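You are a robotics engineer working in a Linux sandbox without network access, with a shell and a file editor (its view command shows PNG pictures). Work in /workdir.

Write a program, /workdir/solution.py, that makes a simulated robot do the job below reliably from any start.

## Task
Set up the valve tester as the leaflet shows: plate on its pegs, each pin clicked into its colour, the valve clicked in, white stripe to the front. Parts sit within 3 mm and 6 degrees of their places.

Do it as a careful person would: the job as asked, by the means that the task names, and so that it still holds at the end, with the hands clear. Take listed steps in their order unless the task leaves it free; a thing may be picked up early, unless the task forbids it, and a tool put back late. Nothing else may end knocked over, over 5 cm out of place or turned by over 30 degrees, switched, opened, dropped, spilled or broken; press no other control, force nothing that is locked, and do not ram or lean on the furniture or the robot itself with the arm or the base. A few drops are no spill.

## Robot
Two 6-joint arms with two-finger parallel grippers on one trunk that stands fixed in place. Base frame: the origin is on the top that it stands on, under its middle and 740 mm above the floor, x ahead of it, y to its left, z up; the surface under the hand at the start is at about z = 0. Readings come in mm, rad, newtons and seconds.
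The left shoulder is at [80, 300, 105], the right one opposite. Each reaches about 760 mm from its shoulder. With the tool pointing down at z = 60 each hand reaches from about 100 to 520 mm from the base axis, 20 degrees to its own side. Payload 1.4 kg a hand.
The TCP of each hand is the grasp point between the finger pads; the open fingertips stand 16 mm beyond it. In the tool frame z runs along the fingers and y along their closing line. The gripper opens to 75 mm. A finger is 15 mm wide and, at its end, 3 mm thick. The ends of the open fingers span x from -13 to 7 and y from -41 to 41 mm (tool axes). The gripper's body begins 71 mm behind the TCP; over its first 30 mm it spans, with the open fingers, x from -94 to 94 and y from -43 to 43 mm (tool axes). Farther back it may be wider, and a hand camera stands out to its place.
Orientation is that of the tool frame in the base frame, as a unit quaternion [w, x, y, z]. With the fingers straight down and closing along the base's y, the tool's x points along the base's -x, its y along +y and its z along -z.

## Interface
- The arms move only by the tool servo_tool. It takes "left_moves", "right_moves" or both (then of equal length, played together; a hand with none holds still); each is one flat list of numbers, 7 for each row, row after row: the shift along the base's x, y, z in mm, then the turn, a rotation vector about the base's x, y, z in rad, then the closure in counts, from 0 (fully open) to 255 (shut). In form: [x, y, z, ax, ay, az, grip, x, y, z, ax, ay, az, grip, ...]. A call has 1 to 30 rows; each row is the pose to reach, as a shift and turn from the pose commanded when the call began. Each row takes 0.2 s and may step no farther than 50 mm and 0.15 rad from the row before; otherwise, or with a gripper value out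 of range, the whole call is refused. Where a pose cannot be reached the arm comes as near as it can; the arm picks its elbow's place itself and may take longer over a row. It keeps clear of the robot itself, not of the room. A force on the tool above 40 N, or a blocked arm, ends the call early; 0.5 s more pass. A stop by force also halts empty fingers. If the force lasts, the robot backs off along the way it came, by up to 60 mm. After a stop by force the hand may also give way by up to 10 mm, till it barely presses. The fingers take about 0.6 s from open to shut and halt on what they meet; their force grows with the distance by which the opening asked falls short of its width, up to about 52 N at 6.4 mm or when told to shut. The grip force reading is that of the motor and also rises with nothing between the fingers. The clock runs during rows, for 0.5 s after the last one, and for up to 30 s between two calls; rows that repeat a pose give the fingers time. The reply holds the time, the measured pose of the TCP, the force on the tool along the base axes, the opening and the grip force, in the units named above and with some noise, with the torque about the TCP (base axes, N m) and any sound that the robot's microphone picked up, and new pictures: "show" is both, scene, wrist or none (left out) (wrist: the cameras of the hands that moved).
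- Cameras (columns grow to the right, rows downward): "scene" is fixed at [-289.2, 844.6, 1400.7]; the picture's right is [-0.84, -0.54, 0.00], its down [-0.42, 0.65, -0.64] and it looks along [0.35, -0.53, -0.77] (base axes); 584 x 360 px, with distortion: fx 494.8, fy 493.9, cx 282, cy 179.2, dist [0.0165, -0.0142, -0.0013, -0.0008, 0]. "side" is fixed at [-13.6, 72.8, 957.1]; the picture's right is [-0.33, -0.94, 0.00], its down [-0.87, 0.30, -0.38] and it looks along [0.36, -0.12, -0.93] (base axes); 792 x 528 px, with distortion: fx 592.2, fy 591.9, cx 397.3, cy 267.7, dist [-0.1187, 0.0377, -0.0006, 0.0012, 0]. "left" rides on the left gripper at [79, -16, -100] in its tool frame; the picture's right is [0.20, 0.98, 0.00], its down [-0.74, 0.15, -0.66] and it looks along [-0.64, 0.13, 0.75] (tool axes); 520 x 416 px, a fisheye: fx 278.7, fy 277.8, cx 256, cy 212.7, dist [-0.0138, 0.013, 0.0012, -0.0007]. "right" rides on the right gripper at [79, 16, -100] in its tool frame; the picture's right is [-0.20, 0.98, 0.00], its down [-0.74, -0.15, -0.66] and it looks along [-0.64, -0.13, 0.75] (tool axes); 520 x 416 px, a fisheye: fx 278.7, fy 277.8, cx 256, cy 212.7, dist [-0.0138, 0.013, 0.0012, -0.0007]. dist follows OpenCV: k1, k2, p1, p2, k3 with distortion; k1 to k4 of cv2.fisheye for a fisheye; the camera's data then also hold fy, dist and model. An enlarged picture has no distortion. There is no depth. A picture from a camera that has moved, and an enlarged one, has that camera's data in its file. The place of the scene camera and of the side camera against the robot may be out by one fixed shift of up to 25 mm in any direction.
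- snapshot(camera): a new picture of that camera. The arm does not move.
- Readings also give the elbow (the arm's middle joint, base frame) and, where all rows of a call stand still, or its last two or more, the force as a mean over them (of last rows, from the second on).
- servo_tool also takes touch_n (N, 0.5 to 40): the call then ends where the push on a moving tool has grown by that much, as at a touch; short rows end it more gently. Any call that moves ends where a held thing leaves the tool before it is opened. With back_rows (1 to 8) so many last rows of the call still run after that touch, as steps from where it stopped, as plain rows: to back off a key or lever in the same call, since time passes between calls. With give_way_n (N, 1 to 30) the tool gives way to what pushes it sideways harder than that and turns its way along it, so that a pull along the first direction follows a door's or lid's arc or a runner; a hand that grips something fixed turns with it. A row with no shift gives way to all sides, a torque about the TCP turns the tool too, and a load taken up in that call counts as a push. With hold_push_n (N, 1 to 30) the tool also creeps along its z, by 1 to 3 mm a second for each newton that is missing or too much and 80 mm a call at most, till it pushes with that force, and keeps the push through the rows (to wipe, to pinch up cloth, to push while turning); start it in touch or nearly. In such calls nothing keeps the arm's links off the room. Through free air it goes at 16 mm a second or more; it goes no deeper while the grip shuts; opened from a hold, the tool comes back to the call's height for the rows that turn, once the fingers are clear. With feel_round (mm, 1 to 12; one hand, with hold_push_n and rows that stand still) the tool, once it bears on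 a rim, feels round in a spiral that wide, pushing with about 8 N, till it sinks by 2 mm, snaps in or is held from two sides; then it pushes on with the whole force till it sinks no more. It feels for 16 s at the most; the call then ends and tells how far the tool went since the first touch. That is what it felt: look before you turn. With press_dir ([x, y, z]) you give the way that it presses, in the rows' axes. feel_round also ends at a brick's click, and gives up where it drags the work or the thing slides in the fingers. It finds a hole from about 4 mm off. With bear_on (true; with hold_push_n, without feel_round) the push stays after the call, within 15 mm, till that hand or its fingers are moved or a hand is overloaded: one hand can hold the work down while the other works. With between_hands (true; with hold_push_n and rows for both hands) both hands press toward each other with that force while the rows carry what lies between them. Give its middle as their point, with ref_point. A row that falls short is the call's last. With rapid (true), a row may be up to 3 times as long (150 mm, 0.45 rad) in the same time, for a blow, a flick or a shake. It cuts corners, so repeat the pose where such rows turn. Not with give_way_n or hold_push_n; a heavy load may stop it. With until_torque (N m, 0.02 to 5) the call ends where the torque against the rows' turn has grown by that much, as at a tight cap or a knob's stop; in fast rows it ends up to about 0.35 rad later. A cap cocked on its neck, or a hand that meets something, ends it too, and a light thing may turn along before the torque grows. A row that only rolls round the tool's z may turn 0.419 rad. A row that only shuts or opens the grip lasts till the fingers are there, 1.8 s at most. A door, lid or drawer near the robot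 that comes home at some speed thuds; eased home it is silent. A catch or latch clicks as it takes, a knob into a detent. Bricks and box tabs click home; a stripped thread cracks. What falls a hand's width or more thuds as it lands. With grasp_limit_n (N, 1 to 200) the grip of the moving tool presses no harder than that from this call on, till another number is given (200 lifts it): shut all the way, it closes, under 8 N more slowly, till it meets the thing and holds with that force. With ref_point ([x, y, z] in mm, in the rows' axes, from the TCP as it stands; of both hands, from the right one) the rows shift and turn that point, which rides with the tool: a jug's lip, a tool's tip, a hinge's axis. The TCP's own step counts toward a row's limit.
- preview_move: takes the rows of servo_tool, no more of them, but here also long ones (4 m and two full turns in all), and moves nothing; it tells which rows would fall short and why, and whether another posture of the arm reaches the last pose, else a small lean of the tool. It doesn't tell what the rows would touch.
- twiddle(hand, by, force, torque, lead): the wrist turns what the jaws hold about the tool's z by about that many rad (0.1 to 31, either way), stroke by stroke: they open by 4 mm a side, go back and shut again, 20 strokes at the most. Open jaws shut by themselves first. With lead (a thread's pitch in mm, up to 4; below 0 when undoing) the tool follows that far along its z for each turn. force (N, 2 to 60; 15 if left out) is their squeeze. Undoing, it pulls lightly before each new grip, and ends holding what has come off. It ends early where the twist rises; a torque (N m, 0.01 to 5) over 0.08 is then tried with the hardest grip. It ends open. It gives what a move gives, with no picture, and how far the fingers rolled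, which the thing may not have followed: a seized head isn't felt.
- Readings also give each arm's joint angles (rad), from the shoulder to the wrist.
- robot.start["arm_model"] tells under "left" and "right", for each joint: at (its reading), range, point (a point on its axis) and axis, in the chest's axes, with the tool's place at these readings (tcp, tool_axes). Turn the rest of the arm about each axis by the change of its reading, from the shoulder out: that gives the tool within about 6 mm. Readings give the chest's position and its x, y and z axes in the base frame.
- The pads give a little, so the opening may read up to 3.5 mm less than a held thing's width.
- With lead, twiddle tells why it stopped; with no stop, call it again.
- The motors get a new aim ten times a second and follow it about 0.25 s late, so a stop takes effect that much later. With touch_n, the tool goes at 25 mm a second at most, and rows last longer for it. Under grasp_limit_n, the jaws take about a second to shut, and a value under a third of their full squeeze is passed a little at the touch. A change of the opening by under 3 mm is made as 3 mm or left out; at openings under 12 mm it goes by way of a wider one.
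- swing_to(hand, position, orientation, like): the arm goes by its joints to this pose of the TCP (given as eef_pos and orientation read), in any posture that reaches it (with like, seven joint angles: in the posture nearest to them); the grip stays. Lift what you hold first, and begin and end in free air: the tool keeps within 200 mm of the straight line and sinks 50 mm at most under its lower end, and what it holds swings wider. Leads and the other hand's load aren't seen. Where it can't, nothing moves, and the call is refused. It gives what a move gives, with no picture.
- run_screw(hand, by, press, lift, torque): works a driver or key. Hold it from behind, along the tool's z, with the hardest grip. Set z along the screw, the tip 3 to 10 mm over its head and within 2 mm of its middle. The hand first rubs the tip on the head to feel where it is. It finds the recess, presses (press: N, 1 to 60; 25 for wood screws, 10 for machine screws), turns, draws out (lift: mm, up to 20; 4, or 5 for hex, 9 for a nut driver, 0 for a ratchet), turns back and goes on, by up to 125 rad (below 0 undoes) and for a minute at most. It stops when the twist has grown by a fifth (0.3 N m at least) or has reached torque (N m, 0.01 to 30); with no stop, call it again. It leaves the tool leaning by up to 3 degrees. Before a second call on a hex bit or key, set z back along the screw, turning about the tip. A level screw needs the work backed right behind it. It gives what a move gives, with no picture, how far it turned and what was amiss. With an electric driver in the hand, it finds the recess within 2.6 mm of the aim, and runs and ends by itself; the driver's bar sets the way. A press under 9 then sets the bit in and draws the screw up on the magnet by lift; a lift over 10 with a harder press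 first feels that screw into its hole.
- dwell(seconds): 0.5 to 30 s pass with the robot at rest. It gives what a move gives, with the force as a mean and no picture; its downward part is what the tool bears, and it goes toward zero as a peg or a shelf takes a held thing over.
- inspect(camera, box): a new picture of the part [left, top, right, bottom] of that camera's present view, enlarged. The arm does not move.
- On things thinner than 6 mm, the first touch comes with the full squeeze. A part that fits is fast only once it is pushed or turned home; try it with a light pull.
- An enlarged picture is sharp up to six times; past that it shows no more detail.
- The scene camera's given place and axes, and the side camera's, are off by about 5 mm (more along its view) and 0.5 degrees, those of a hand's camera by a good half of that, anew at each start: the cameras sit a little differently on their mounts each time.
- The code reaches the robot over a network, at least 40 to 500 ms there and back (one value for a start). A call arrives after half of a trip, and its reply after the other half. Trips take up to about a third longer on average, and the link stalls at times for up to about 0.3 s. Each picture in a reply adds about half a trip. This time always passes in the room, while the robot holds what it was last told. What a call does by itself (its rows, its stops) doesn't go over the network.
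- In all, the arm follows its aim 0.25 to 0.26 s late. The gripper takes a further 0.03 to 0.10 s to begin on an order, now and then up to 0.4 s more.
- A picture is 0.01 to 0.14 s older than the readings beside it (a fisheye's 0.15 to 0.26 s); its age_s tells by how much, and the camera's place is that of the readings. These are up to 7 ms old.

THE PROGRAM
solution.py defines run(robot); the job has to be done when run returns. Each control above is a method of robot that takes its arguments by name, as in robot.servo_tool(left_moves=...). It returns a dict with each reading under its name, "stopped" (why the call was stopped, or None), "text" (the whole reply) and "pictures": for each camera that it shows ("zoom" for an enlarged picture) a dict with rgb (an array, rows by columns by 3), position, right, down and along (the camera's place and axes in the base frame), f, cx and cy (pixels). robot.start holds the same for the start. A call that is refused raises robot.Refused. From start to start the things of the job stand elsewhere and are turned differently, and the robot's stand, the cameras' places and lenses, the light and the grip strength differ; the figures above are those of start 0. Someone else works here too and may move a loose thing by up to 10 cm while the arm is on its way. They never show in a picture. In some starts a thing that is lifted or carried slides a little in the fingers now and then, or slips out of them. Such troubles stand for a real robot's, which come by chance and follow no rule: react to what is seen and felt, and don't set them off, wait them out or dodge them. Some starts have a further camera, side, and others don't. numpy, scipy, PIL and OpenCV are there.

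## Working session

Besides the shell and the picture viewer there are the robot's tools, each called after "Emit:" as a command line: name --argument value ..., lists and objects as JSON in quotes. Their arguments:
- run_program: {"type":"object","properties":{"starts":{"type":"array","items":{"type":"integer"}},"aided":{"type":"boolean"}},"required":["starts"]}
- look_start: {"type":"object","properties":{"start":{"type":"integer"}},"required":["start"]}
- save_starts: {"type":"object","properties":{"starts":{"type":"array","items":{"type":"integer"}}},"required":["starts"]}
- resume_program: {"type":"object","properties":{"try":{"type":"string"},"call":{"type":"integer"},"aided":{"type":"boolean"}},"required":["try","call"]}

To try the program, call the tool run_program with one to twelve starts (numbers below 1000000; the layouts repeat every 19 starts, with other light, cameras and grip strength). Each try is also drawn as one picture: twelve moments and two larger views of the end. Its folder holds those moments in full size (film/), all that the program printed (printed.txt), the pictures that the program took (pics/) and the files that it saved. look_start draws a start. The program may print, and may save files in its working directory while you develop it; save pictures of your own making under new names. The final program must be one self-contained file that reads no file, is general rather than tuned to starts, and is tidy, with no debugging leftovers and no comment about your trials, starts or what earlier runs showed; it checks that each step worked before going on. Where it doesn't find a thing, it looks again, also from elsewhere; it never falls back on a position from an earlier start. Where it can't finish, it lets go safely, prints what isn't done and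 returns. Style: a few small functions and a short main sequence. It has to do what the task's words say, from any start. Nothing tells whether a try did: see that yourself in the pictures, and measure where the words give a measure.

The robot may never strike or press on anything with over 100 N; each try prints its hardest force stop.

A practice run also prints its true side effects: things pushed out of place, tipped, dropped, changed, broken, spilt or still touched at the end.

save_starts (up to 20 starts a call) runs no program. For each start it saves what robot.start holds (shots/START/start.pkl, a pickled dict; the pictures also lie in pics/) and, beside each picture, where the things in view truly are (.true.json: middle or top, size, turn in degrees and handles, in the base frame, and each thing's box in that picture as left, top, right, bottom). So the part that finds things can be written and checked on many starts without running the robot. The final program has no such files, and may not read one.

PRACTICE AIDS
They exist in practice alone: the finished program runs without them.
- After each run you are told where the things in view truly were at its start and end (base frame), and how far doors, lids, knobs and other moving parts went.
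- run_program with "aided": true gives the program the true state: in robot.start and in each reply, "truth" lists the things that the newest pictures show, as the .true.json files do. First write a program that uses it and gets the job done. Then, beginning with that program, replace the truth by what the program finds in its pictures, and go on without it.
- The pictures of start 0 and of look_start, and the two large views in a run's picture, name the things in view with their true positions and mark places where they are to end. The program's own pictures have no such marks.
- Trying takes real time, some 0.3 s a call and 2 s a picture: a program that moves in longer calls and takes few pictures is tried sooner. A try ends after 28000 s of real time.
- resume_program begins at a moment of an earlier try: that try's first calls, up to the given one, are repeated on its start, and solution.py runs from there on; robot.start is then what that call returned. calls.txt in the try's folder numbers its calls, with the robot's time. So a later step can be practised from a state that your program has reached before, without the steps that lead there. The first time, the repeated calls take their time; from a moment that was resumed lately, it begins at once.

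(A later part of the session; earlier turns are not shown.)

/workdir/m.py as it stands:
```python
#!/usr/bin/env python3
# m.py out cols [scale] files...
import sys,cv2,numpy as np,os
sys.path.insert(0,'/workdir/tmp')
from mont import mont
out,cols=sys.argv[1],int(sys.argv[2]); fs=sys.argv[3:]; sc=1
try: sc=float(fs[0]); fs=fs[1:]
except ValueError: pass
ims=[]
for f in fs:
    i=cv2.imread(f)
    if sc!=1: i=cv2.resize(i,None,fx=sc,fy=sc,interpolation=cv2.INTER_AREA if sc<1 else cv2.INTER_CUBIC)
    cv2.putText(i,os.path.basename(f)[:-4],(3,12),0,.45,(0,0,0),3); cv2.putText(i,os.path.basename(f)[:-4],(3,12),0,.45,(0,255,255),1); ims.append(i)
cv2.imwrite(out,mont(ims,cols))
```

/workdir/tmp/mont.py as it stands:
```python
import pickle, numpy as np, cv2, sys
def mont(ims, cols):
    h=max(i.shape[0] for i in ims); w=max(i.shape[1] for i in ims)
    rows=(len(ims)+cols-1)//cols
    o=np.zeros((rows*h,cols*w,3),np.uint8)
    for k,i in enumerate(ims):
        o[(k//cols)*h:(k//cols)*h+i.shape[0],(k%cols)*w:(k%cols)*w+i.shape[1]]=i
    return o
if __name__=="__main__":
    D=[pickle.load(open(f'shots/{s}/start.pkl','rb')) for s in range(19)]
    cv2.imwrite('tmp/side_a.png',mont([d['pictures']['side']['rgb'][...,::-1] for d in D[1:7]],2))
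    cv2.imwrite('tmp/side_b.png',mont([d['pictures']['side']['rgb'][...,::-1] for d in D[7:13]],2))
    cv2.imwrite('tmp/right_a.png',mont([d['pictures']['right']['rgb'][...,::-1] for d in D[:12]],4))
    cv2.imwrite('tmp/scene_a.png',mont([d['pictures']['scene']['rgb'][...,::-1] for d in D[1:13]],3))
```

```bash
cd /workdir && awk '/===== blue/,/===== red/' runs/022_start200/out.txt | grep -v "fit measure" | cut -c1-200 | awk '/preview ref/{n++; next} {if(n) print "   (" n " refused)"; n=0; print}' | head -70;  awk '/===== green/,/===== black/' runs/022_start199/out.txt | grep -v "fit measure" | cut -c1-200 | awk '/preview ref/{n++; next} {if(n) print "   (" n " refused)"; n=0; print}' | grep -E "STUDY|plan|refused|--"
```

```text
[96 157s] ===== blue pin
[101 173s]   STUDY blue pin v30 0.81 [ 272.1 -288.8   16.4] z-axis [  5. 100.   0.] hd 87
[101 173s] plan blue pin 3.4s right tool z [ -1. -26. -97.] x [  5.  96. -26.] grip [-12.   -0.  -12.8] rest [ 266.2 -333.2   17. ]
[101 173s] -- pick
   [102 182s] r n3 [0. 0. 0.]  pos [ 270.3 -314.3  131.5] F [0.5 0.1 1.7] w 20.8  
[108 193s]   fit look_again [32] 0.69 moved [-1.5  1.6 -0.1 -0.   0.   0.1]
[111 196s]   fit look_again [33] 0.69 moved [-0.1  1.  -0.1  0.   0.  -0.1]
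   [114 201s] r n3 [0. 0. 0.] {'grasp_limit_n': 20} pos [ 277.  -299.2   28.9] F [0.4 0.3 3.4] w 2.9  
   [116 205s] r n3 [0. 0. 0.] {'grasp_limit_n': 200} pos [ 274.4 -299.1   60.1] F [ 0.8 -0.5 -2.2] w 2.3  
[116 205s] -- lay_down
[122 221s] -- let_go
   [123 223s] r n3 [0. 0. 0.]  pos [ 282.1 -325.9   29.3] F [-1.3  0.   2.8] w 25.5  
   [128 236s] r n3 [0. 0. 0.]  pos [ 246.9 -324.   130.2] F [ 0.9  0.  -0.9] w 74.9  
[131 242s]   STUDY blue pin v34 0.81 [ 267.9 -337.1   15.8] z-axis [-71. -70.   0.] hd -135
[181 242s] plan blue pin 0.6s right tool z [ 38.  38. -84.] x [60. 59. 54.] grip [-11.7   0.   24.6] rest None
[181 242s] -- pick
   [182 251s] r n3 [0. 0. 0.]  pos [ 255.8 -359.1  134.3] F [-0.3  0.1  0.2] w 21.1  
[187 260s]   fit look_again [36] 0.84 moved [-1.3  2.7 -0.   0.  -0.   0.4]
[190 263s]   fit look_again [37] 0.82 moved [-0.2  0.3 -0.2 -0.   0.  -0.2]
   [193 268s] r n3 [0. 0. 0.] {'grasp_limit_n': 20} pos [ 255.3 -358.5   32.4] F [-0.5 -1.1  2.5] w 11.2  
   [195 271s] r n3 [0. 0. 0.] {'grasp_limit_n': 200} pos [ 253.9 -357.8   65.2] F [ 1.   0.  -2.2] w 10.9  
[195 271s] -- insert
   [197 278s] l n3 [0. 0. 0.]  pos [170.8  93.1 231. ] F [ 0.3 -0.6  2.3] w 74.6  
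[202 289s] -- line_up
[207 294s]      off [ 0.9  1.  30.4  0.9 -0.9 -0.1]
[211 297s]      off [ 0.  -0.2 22.7  0.3 -0.4 -0.1]
[221 306s]      off [ 0.1  0.6  4.3 -0.5  0.3 -0.1]
[221 306s] -- let_go
   [222 309s] r n3 [0. 0. 0.]  pos [237.1  10.2 135.2] F [-0.6  0.   0.5] w 34.1  
[226 313s]   fit in_place [46, 47] 0.80 moved [-0.6  1.3  5.6 -0.6  0.   0. ]
[226 313s] NOT HOME  [-0.6  1.3  5.6 -0.6  0.   0. ]
[232 327s]   STUDY blue pin v48 0.74 [243.3  15.4 102.2] z-axis [ -0.   0. 100.] hd 0
[232 327s]   seen yellow pin v48 0.42 [261.6  -8.8 104.8] z-axis [  0.   0. 100.] hd 0
[232 327s]   seen black pin v48 0.63 [241.8  18.  105.3] z-axis [  0.  -0. 100.] hd -0
[232 327s] TROUBLE no grip reaches the blue pin
[232 327s] -- back_off
[238 347s]   STUDY blue pin v50 0.65 [240.4  14.6 102.6] z-axis [ -0.   0. 100.] hd 0
[238 347s]   seen yellow pin v50 0.41 [264.7 -10.  104. ] z-axis [ -0.  -0. 100.] hd 0
[238 347s] TROUBLE no grip reaches the blue pin
[238 347s] -- back_off
[244 364s]   STUDY blue pin v52 0.65 [242.7  15.3 102.3] z-axis [ -0.   0. 100.] hd -0
[244 364s]   seen yellow pin v52 0.38 [258.6 -10.7 104.6] z-axis [ -0.  -0. 100.] hd -0
   (4 refused)
[254 364s] TROUBLE no grip reaches the blue pin
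[254 364s] -- back_off
[260 386s]   STUDY blue pin v54 0.74 [241.3  14.8 102.3] z-axis [ -0.   0. 100.] hd 0
[260 386s]   seen yellow pin v54 0.39 [256.6 -18.8 105. ] z-axis [  0.  -0. 100.] hd 0
[260 386s] TROUBLE no grip reaches the blue pin
[260 386s] -- back_off
[266 404s]   STUDY blue pin v56 0.76 [241.3  14.6 102.4] z-axis [ -0.   0. 100.] hd -0
[266 404s]   seen yellow pin v56 0.37 [258.9 -10.8 104.8] z-axis [ -0.  -0. 100.] hd -0
[266 404s]   seen black pin v56 0.47 [260.1 -12.8 102.9] z-axis [ -0.   0. 100.] hd 0
[266 404s] TROUBLE no grip reaches the blue pin
[266 404s] GAVE UP blue pin
[266 404s] -- back_off
[268 414s] ===== red pin
[298 473s]   STUDY green pin v71 0.74 [ 253.  -235.    16.1] z-axis [ 59. -81.   0.] hd -54
[299 473s] plan green pin 2.5s right tool z [   0.   -0. -100.] x [-36.  93.  -0.] grip [-11.   0.  17.] rest [ 188.2 -233.1   17. ]
[299 473s] -- pick
[313 505s] -- lay_down
[322 526s] -- let_go
[331 545s]   STUDY green pin v75 0.82 [ 190.  -236.3   17.2] z-axis [-49.  87.  -1.] hd 119
   (133 refused)
[563 545s] plan green pin 5.9s right tool z [  -0.   -1. -100.] x [-49.  87.  -1.] grip [-11.  -0.   9.] rest [ 188.2 -233.1   17. ]
[563 545s] -- pick
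[576 658s] -- lay_down
[583 668s] -- let_go
[592 690s]   STUDY green pin v79 0.84 [ 188.4 -234.2   16.8] z-axis [-50.  87.   1.] hd 120
   (139 refused)
[832 690s] plan green pin 6.2s right tool z [  -1.   -0. -100.] x [-50.  87.   1.] grip [-11.  -0.   9.] rest [ 188.2 -233.1   17. ]
[832 690s] -- pick
[845 806s] -- lay_down
[850 813s] -- let_go
[859 835s]   STUDY green pin v83 0.86 [ 189.7 -233.3   16.8] z-axis [-50.  87.  -0.] hd 120
   (138 refused)
[1095 835s] plan green pin 6.1s right tool z [-13.  22. -97.] x [-48.  84.  26.] grip [-12.    0.    9.8] rest [ 188.2 -233.1   17. ]
[1095 835s] -- pick
[1108 948s] -- lay_down
[1115 958s] -- let_go
[1123 977s]   STUDY green pin v87 0.83 [ 187.6 -231.6   16.9] z-axis [-49.  87.   2.] hd 120
   (145 refused)
[1364 977s] plan green pin 6.3s right tool z [ 12. -21. -97.] x [-48.  84. -24.] grip [-12.   -0.   12.2] rest [ 188.2 -233.1   17. ]
[1364 977s] -- pick
[1379 1099s] -- lay_down
[1385 1108s] -- let_go
[1395 1131s]   STUDY green pin v91 0.82 [ 189.1 -232.6   16.6] z-axis [-50.  87.  -0.] hd 120
   (138 refused)
[1633 1131s] plan green pin 5.1s right tool z [-13.  22. -97.] x [-48.  84.  26.] grip [-12.    0.    9.8] rest [ 188.2 -233.1   17. ]
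[1633 1131s] -- pick
[1648 1249s] -- lay_down
[1654 1257s] -- let_go
[1662 1277s]   STUDY green pin v95 0.85 [ 192.  -232.6   16.8] z-axis [-50.  86.   1.] hd 120
   (125 refused)
[1876 1277s] plan green pin 4.9s right tool z [-13.  23. -96.] x [-49.  83.  27.] grip [-12.    0.   13.8] rest [ 188.2 -233.1   17. ]
[1876 1277s] -- pick
[1889 1380s] -- lay_down
[1897 1391s] -- let_go
[1906 1412s]   STUDY green pin v99 0.84 [ 190.1 -234.1   17.7] z-axis [-50.  86.   1.] hd 120
   (146 refused)
[2154 1412s] plan green pin 4.3s right tool z [  -0.    1. -100.] x [-50.  86.   1.] grip [-11.  -0.   9.] rest [ 188.2 -233.1   17. ]
[2154 1412s] -- pick
[2167 1528s] -- lay_down
[2175 1539s] -- let_go
[2184 1561s]   STUDY green pin v103 0.84 [ 188.9 -233.9   16.9] z-axis [-51.  86.   0.] hd 121
   (151 refused)
[2436 1561s] plan green pin 4.6s right tool z [  -0.    0. -100.] x [-51.  86.   0.] grip [-11.  -0.   9.] rest [ 188.2 -233.1   17. ]
[2436 1561s] -- pick
[2452 1683s] -- lay_down
[2456 1689s] -- let_go
[2465 1710s]   STUDY green pin v107 0.83 [ 191.1 -233.3   16.4] z-axis [-51.  86.   0.] hd 121
   (128 refused)
[2695 1710s] plan green pin 4.7s right tool z [-13.  22. -97.] x [-49.  83.  26.] grip [-12.    0.    9.8] rest [ 188.2 -233.1   17. ]
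[2695 1710s] -- pick
[2709 1821s] -- lay_down
[2714 1829s] -- let_go
[2723 1847s]   STUDY green pin v111 0.85 [ 192.4 -235.1   16.1] z-axis [-50.  87.   0.] hd 120
   (78 refused)
[2906 1847s] plan green pin 0.9s right tool z [ 27. -47. -84.] x [ 42. -73.  54.] grip [-11.7   0.   20.6] rest None
[2906 1847s] -- pick
[2928 1952s] -- insert
[2934 1968s] -- line_up
[2954 1993s] -- let_go
[2966 2018s]   STUDY green pin v127 0.75 [ 295.8 -110.5  102.8] z-axis [ -0.   0. 100.] hd -0
[2966 2018s] plan green pin 0.4s right tool z [ 42.  -0. -91.] x [-91.  -0. -42.] grip [-4.2  0.  25. ] rest None
[2966 2018s] -- pick
[2985 2056s] -- insert
[2991 2066s] -- line_up
[3013 2096s] -- let_go
```

```bash
cd /workdir && for s in 171 203 205; do echo "## $s"; grep -v "preview ref" runs/022_start$s/out.txt | grep -B8 -A4 "TROUBLE" | cut -c1-200; done
```

```text
## 171
[140 248s] ===== red pin
   [143 258s] r n3 [0. 0. 0.]  pos [ 259.9 -233.9  132.8] F [1.5 2.6 1.2] w 74.6  
[146 264s]   STUDY red pin v42 0.85 [ 280.7 -241.7   16.5] z-axis [-98. -20.  -0.] hd -168
[165 264s] plan red pin 2.4s right tool z [ 25.   5. -97.] x [-95. -20. -26.] grip [-12.   -0.   29.2] rest [ 239.1 -239.5   17. ]
[165 264s] -- pick
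   [166 276s] r n3 [0. 0. 0.]  pos [ 275.6 -267.   132.2] F [ 2.3 -0.2  1. ] w 20.5  
[170 282s]   fit look_again [44] 0.05 moved [-0.3  2.   0.   0.   0.  -1.7]
[173 286s]   fit look_again [45] 0.15 moved [-1.2  3.7 -0.   0.  -0.  -5.4]
[173 286s] TROUBLE the red pin is not where it was
[173 286s] -- back_off
   [178 297s] r n3 [0. 0. 0.]  pos [ 266.4 -258.6  134.9] F [1.  0.6 1.4] w 74.9  
[181 302s]   STUDY red pin v46 0.86 [ 250.5 -241.3   16.3] z-axis [-100.  -10.    0.] hd -174
[242 302s] plan red pin 2.4s right tool z [  -0.   -0. -100.] x [-100.  -10.    0.] grip [-11.  -0.  21.] rest [ 239.4 -289.5   17. ]
--
[516 622s]   STUDY green pin v88 0.78 [ 274.5 -209.    16.7] z-axis [-58.  82.  -0.] hd 125
[516 622s] plan green pin 3.1s right tool z [ 42. -35. -84.] x [ 65. -54.  54.] grip [-11.7   2.   33.3] rest [ 238.9 -214.5   17. ]
[516 622s] -- pick
   [517 629s] r n3 [0. 0. 0.]  pos [ 270.7 -233.4  132. ] F [-0.1  0.4  1.8] w 20.8  
[522 638s]   fit look_again [90] 0.81 moved [1.7 0.4 0.2 0.  0.  0.7]
[525 642s]   fit look_again [91] 0.79 moved [ 0.2 -1.1  0.2 -0.   0.  -0.3]
   [532 651s] r n3 [0. 0. 0.] {'grasp_limit_n': 20} pos [ 256.6 -181.6   23.8] F [-4.1  1.9  5.9] w 13.2  
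   [533 653s] r n3 [0. 0. 0.]  pos [ 255.7 -183.3   24. ] F [-3.6  2.   5.3] w 21.1  
[533 653s] TROUBLE the green pin is not between the fingers
[533 653s] -- back_off
   [539 671s] r n3 [0. 0. 0.]  pos [ 292.9 -239.8  122.3] F [ 0.4 -1.2  0.8] w 74.6  
[542 676s]   STUDY green pin v92 0.79 [ 274.2 -208.3   16.6] z-axis [-51.  86.  -0.] hd 121
[542 676s] plan green pin 4.2s right tool z [ -1.  64. -77.] x [  1. -77. -64.] grip [-11.1   4.7 -27.1] rest [ 239.5 -314.5   17. ]
[542 676s] -- pick
   [543 688s] r n3 [0. 0. 0.]  pos [ 261.  -220.8  132.4] F [ 2.  -0.3  2.6] w 20.8  
[547 696s]   fit look_again [94] 0.59 moved [-0.   0.8  0.7  0.   0.   0.7]
[552 703s]   fit look_again [95] 0.49 moved [ 0.3  0.1 -0.2 -0.  -0.  -0.6]
   [555 708s] r n3 [0. 0. 0.] {'grasp_limit_n': 20} pos [ 292.2 -230.7   30.7] F [0.7 0.9 4.1] w 0.0  
   [556 710s] r n3 [0. 0. 0.]  pos [ 291.7 -230.5   30.7] F [-0.2  0.5  3.2] w 21.1  
[556 710s] TROUBLE the green pin is not between the fingers
[556 710s] -- back_off
   [562 725s] r n3 [0. 0. 0.]  pos [ 242.8 -223.8  181.8] F [1.3 0.2 2.9] w 74.9  
[565 730s]   STUDY green pin v96 0.76 [ 270.3 -214.3   16.7] z-axis [-95.  30.  -0.] hd 162
[598 730s] plan green pin 0.5s right tool z [ 46. -29. -84.] x [ 71. -45.  54.] grip [-11.7  -2.   20.3] rest None
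## 203
[294 490s]   STUDY black pin v79 0.63 [ 285.8 -263.1   16.4] z-axis [-100.   10.    0.] hd 174
[324 490s] plan black pin 3.4s right tool z [ 26.  -3. -97.] x [-96.  10. -26.] grip [-12.   -0.   27.2] rest [ 273.6 -282.5   17. ]
[324 490s] -- pick
   [325 504s] r n3 [0. 0. 0.]  pos [ 273.3 -298.5  128.1] F [2.7 0.  1.8] w 21.3  
[329 510s]   fit look_again [81] 0.19 moved [ 0.9  4.7 -0.   0.   0.   0.3]
[332 513s]   fit look_again [82] 0.38 moved [-0.   3.8 -0.2  0.   0.   2.3]
   [335 518s] r n3 [0. 0. 0.] {'grasp_limit_n': 20} pos [ 258.5 -259.    27.1] F [ 1.4 -0.1  2.1] w 0.0  
   [336 520s] r n3 [0. 0. 0.]  pos [ 258.6 -256.5   27. ] F [-1.2 -1.2  3. ] w 21.0  
[336 520s] TROUBLE the black pin is not between the fingers
[336 520s] -- back_off
   [342 532s] r n3 [0. 0. 0.]  pos [ 273.8 -280.9  147.4] F [ 2.4 -1.3  1.8] w 74.7  
[345 538s]   STUDY black pin v83 0.61 [ 332.  -320.7   17.9] z-axis [-92.  39.  -0.] hd 157
[367 538s] plan black pin 4.2s right tool z [   0.   -0. -100.] x [-92.  39.  -0.] grip [-11.  -0.   9.] rest [ 299.1 -307.    17. ]
## 205
   [50 105s] l n3 [0. 0. 0.]  pos [291.7 240.8 228.9] F [ 0.1  0.9 -1.1] w 34.2  
[54 112s]   fit look_again [23] 0.82 moved [ 1.2  2.3  2.2 -0.1 -0.2  0.3]
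[57 115s]   fit look_again [24] 0.79 moved [-0.1 -0.2 -0.2  0.  -0.  -0. ]
   [60 119s] l n3 [0. 0. 0.] {'grasp_limit_n': 200} pos [362.  247.8  30.5] F [ 1.6 -1.3  1.6] w 14.6  
   [62 123s] l n3 [0. 0. 0.] {'grasp_limit_n': 200} pos [359.4 248.7  56. ] F [ 0.  -0.9 -2.7] w 14.6  
[62 123s] -- insert
[64 127s]   jacks 25 [ 1.4  0.3  1.5  0.2 -0.  -0.1]
   [65 132s] l n30 [  -6.3 -174.1  147.3]  pos [363.  136.8 185.5] F [-3.6  2.6 -4.7] w 14.6  {'proached as far as the arm can': 'row 21 (row 21: joint 4 at its end (1 is at the shoulder); short by 8.
[65 132s] TROUBLE a move of the left arm was refused: row 1 steps farther than a row can; nothing moved
[65 132s] -- back_off
   [66 133s] l n7 [ 0.  -0.  30.3]  pos [362.7 136.4 187.7] F [ 0.7  0.2 -0.1] w 14.6  {'proached as far as the arm can': 'row 2 (row 2: joint 4 at its end (1 is at the shoulder); short by 8.0 mm and 
[68 142s] -- insert
[70 146s]   jacks 26 [ 0.7  0.3  1.8  0.3  0.  -0.1]
```

```bash
cd /workdir && awk '/===== yellow/,/===== green/' runs/022_start208/out.txt | grep -v "fit measure" | cut -c1-200 | awk '/preview ref/{n++; next} {if(n) print "   (" n " refused)"; n=0; print}' | grep -E "STUDY|seen|plan|refused|HOME|inserted|blocked"; python m.py tmp/a.png 3 1 runs/022_start191/o152.jpg runs/022_start191/o153.jpg runs/022_start191/o154.jpg runs/022_start191/o155.jpg runs/022_start191/o166.jpg runs/022_start191/o167.jpg
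```

```text
[230 337s]   STUDY yellow pin v55 0.69 [ 270.7 -216.2   17.5] z-axis [98. 20.  0.] hd 12
[232 337s] plan yellow pin 4.3s right tool z [ 26.  -1. -97.] x [-96.   5. -26.] grip [-12.    0.8 -15.1] rest [ 187.1 -235.3   17. ]
[266 406s]   STUDY yellow pin v59 0.87 [ 189.  -235.6   16.4] z-axis [-49.  87.   0.] hd 119
   (125 refused)
[491 406s] plan yellow pin 0.9s right tool z [ 15. -52. -84.] x [ 20. -82.  54.] grip [-11.7  -2.   20.3] rest None
[540 527s]      blocked at [1.8 3.2 3.6]
[547 534s] NOT HOME  [-1.4  1.5 -0.7 -0.2  0.1  0. ]
[553 548s]   STUDY yellow pin v73 0.55 [256.9 -76.2 103.2] z-axis [72. 70. -0.] hd 44
[553 548s]   seen black pin v73 0.47 [260.6 -38.9 103.5] z-axis [  0.  -0. 100.] hd 0
[562 548s] plan yellow pin 4.6s right tool z [ 19.  18. -97.] x [-69. -67. -26.] grip [-12.    0.    5.8] rest [ 187.1 -235.3   17. ]
[590 609s]   STUDY yellow pin v77 0.84 [ 182.9 -240.5   16.4] z-axis [-48.  88.  -0.] hd 119
   (142 refused)
[823 609s] plan yellow pin 1.4s right tool z [ 10. -55. -83.] x [ 22. -80.  55.] grip [-11.7  -2.   20.3] rest None
[841 684s]      blocked at [-0.6 -1.6  2.8]
[889 753s] NOT HOME  [-1.7  1.9 -0.3 -0.3 -0.2 -0. ]
[896 768s]   STUDY yellow pin v93 0.56 [258.4 -74.7 103.9] z-axis [84. 55. -0.] hd 33
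[896 768s]   seen black pin v93 0.51 [271.3 -42.6 103.6] z-axis [  0.  -0. 100.] hd -0
   (8 refused)
[917 768s] plan yellow pin 0.5s left tool z [-28. -32. -91.] x [-60. -68.  42.] grip [-12.    1.5  22.4] rest None
[956 839s]      blocked at [ 1.  -2.4  5.4]
[963 845s] NOT HOME  [ 3.3 -3.3 14.4  5.5  0.9  0. ]
[968 859s]   STUDY yellow pin v107 0.67 [244.3 -97.1 111.6] z-axis [  2. -10. 100.] hd -76
[968 859s]   seen black pin v107 0.53 [268.4 -43.3 103.5] z-axis [  0.  -0. 100.] hd 0
[981 859s] plan yellow pin 0.6s right tool z [ 41.   8. -91.] x [-91.   5. -41.] grip [-1.1 -4.1 25. ] rest None
[1020 925s] inserted snap [ 0.2  0.6 -0.4  0.8 -0.2 -0. ]
```

View /workdir/tmp/a.png

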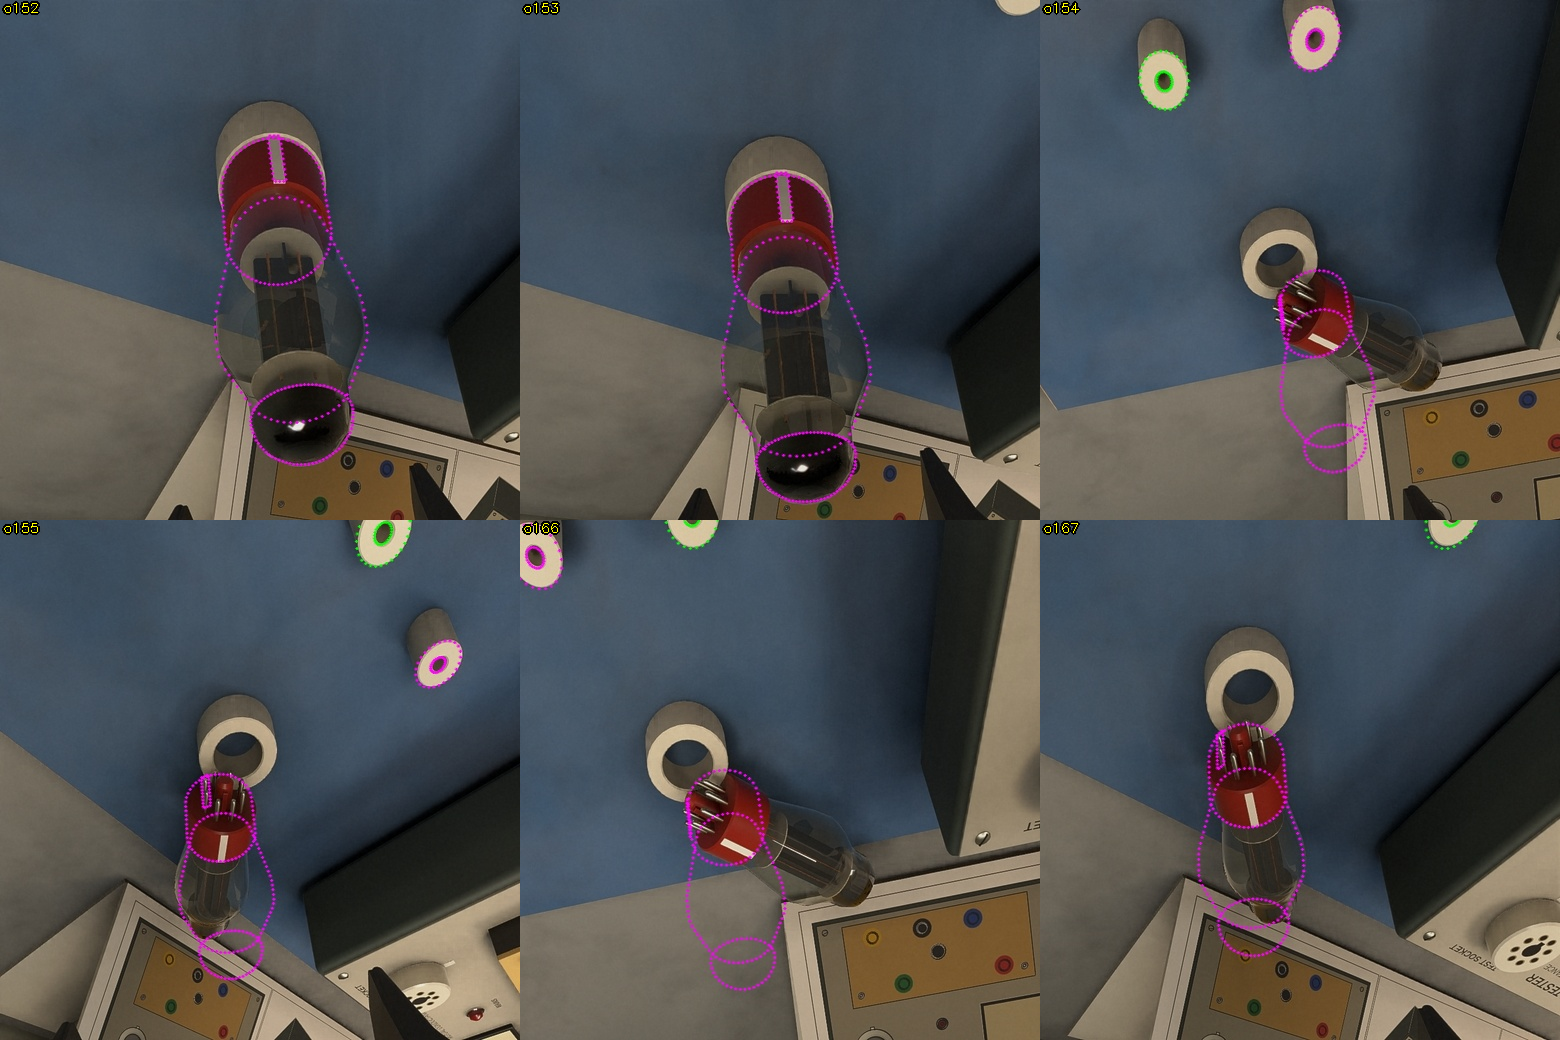

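```bash
cd /workdir && sed -n '/\[491 /,/\[553 /p;/\[823 /,/\[896 /p' runs/022_start208/out.txt | grep -v "preview ref" | cut -c1-210; D=runs/022_start208; python m.py tmp/a.png 4 0.75 $D/o067.jpg $D/o068.jpg $D/o069.jpg $D/o070.jpg $D/o071.jpg $D/o072.jpg $D/o073.jpg $D/o074.jpg $D/o089.jpg $D/o090.jpg $D/o091.jpg $D/o092.jpg
```

```text
[491 406s] plan yellow pin 0.9s right tool z [ 15. -52. -84.] x [ 20. -82.  54.] grip [-11.7  -2.   20.3] rest None
[491 406s] -- pick
   [492 455s] r n3 [0. 0. 0.]  pos [ 188.5 -248.6  118.4] F [ 1.8 -0.6  1.4] w 21.2  
[497 465s]   fit look_again [61] 0.70 moved [-0.7  0.1  0.1  0.   0.  -0. ]
[500 468s]   fit look_again [62] 0.66 moved [-0.5  0.5  0.2 -0.  -0.   0.1]
   [512 484s] r n3 [0. 0. 0.] {'grasp_limit_n': 20} pos [ 184.6 -208.    26.9] F [-2.   2.8 12.8] w 11.6  
   [514 488s] r n3 [0. 0. 0.] {'grasp_limit_n': 200} pos [ 181.2 -200.9   42. ] F [ 0.3  0.6 -1.8] w 11.2  
[514 488s] -- insert
[520 504s] -- line_up
[524 508s]   fit measure ['l65 0.97 [-0.1  0.5  0.2]', 'r66 0.96 [ 0.2 -0.3  0.5]'] 0.75 moved [-0.6 -0.2  0.3 -0.6  1.   0. ]
[524 508s]      off [-1.4  0.1 31.8 -0.5  0.8  0.1]
[528 512s]   fit measure ['l67 0.95 [0.1 0.5 0.3]', 68] 0.71 moved [-0.4 -0.4  0.4 -0.6  0.7 -0. ]
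[528 512s]      off [-0.8 -0.5 22.  -0.5  0.9 -0. ]
[540 527s]      blocked at [1.8 3.2 3.6]
[542 527s]   fit measure ['l69 0.85 [ 0.8 -0.7 -0.6]', 70] 0.62 moved [-0.9 -0.8  0.3 -1.   1.  -0. ]
[542 527s]      off [ 0.5  1.9 10.6 -1.4  1.2  0.1]
[542 527s] -- let_go
   [543 530s] r n3 [0. 0. 0.]  pos [237.8 -94.1 128. ] F [-0.2  0.1 -0.1] w 34.0  
[547 534s]   fit in_place [71, 72] 0.40 moved [-1.4  1.5 -0.7 -0.2  0.1  0. ]
[547 534s] NOT HOME  [-1.4  1.5 -0.7 -0.2  0.1  0. ]
   [550 544s] r n3 [0. 0. 0.]  pos [ 246.6 -110.4  215.9] F [-2.6 -0.1 -2.8] w 74.8  
[553 548s]   STUDY yellow pin v73 0.55 [256.9 -76.2 103.2] z-axis [72. 70. -0.] hd 44
[823 609s] plan yellow pin 1.4s right tool z [ 10. -55. -83.] x [ 22. -80.  55.] grip [-11.7  -2.   20.3] rest None
[823 609s] -- pick
   [824 660s] r n3 [0. 0. 0.]  pos [ 166.8 -256.6  134.5] F [ 2.4 -0.3  0.4] w 21.2  
[829 669s]   fit look_again [79] 0.71 moved [-0.4  0.   0.   0.1  0.   1.6]
[832 672s]   fit look_again [80] 0.68 moved [-0.1  0.2  0.   0.   0.   0.3]
[841 684s]      blocked at [-0.6 -1.6  2.8]
   [852 701s] r n3 [0. 0. 0.] {'grasp_limit_n': 20} pos [ 184.6 -212.1   26.8] F [ 0.6  1.7 10.6] w 11.2  
   [854 705s] r n3 [0. 0. 0.] {'grasp_limit_n': 200} pos [ 171.6 -205.2   39.6] F [-0.1  0.5 -1.7] w 11.2  
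[854 705s] -- insert
[860 721s] -- line_up
[865 727s]   fit measure ['l83 0.98 [ 0.4 -0.7 -0.3]', 'r84 0.92 [ 1.2 -0.3 -0.3]'] 0.73 moved [-1.3 -0.8  2.2  0.2  0.   0.1]
[865 727s]      off [-1.3  0.6 34.2  0.5 -0.2 -0.1]
[869 730s]   fit measure ['l85 0.95 [0.1 0.3 0.3]', 86] 0.71 moved [-0.4 -0.3 -0.1  0.9 -1.   0. ]
[869 730s]   fit measure better 0.71 moved [-0.6 -0.5 -0.2  1.5 -1.6  0. ]
[869 730s]      off [ 0.3  0.4 22.3  1.5 -1.5  0.1]
[873 735s]   fit measure ['l87 0.97 [-0.1 -0.7 -0.4]', 88] 0.70 moved [ 0.3 -0.  -0.1 -0.2  0.  -0. ]
[873 735s]      off [-0.1 -0.2 21.7 -0.2 -0.1  0.1]
[884 746s]   fit measure ['l89 0.83 [ 0.4 -0.8 -0.5]', 90] 0.60 moved [ 0.3  0.2 -0.2  0.2 -0.2 -0. ]
[884 746s]      off [ 0.1  0.7  7.9  0.4 -0.2  0.1]
[884 746s] -- let_go
   [885 749s] r n3 [0. 0. 0.]  pos [243.  -89.1 122.7] F [0.4 0.6 4. ] w 34.0  
[889 753s]   fit in_place [91, 92] 0.35 moved [-1.7  1.9 -0.3 -0.3 -0.2 -0. ]
[889 753s] NOT HOME  [-1.7  1.9 -0.3 -0.3 -0.2 -0. ]
   [893 764s] r n3 [0. 0. 0.]  pos [ 246.2 -110.1  216.5] F [-2.8 -0.2 -2.8] w 74.8  
[896 768s]   STUDY yellow pin v93 0.56 [258.4 -74.7 103.9] z-axis [84. 55. -0.] hd 33
```

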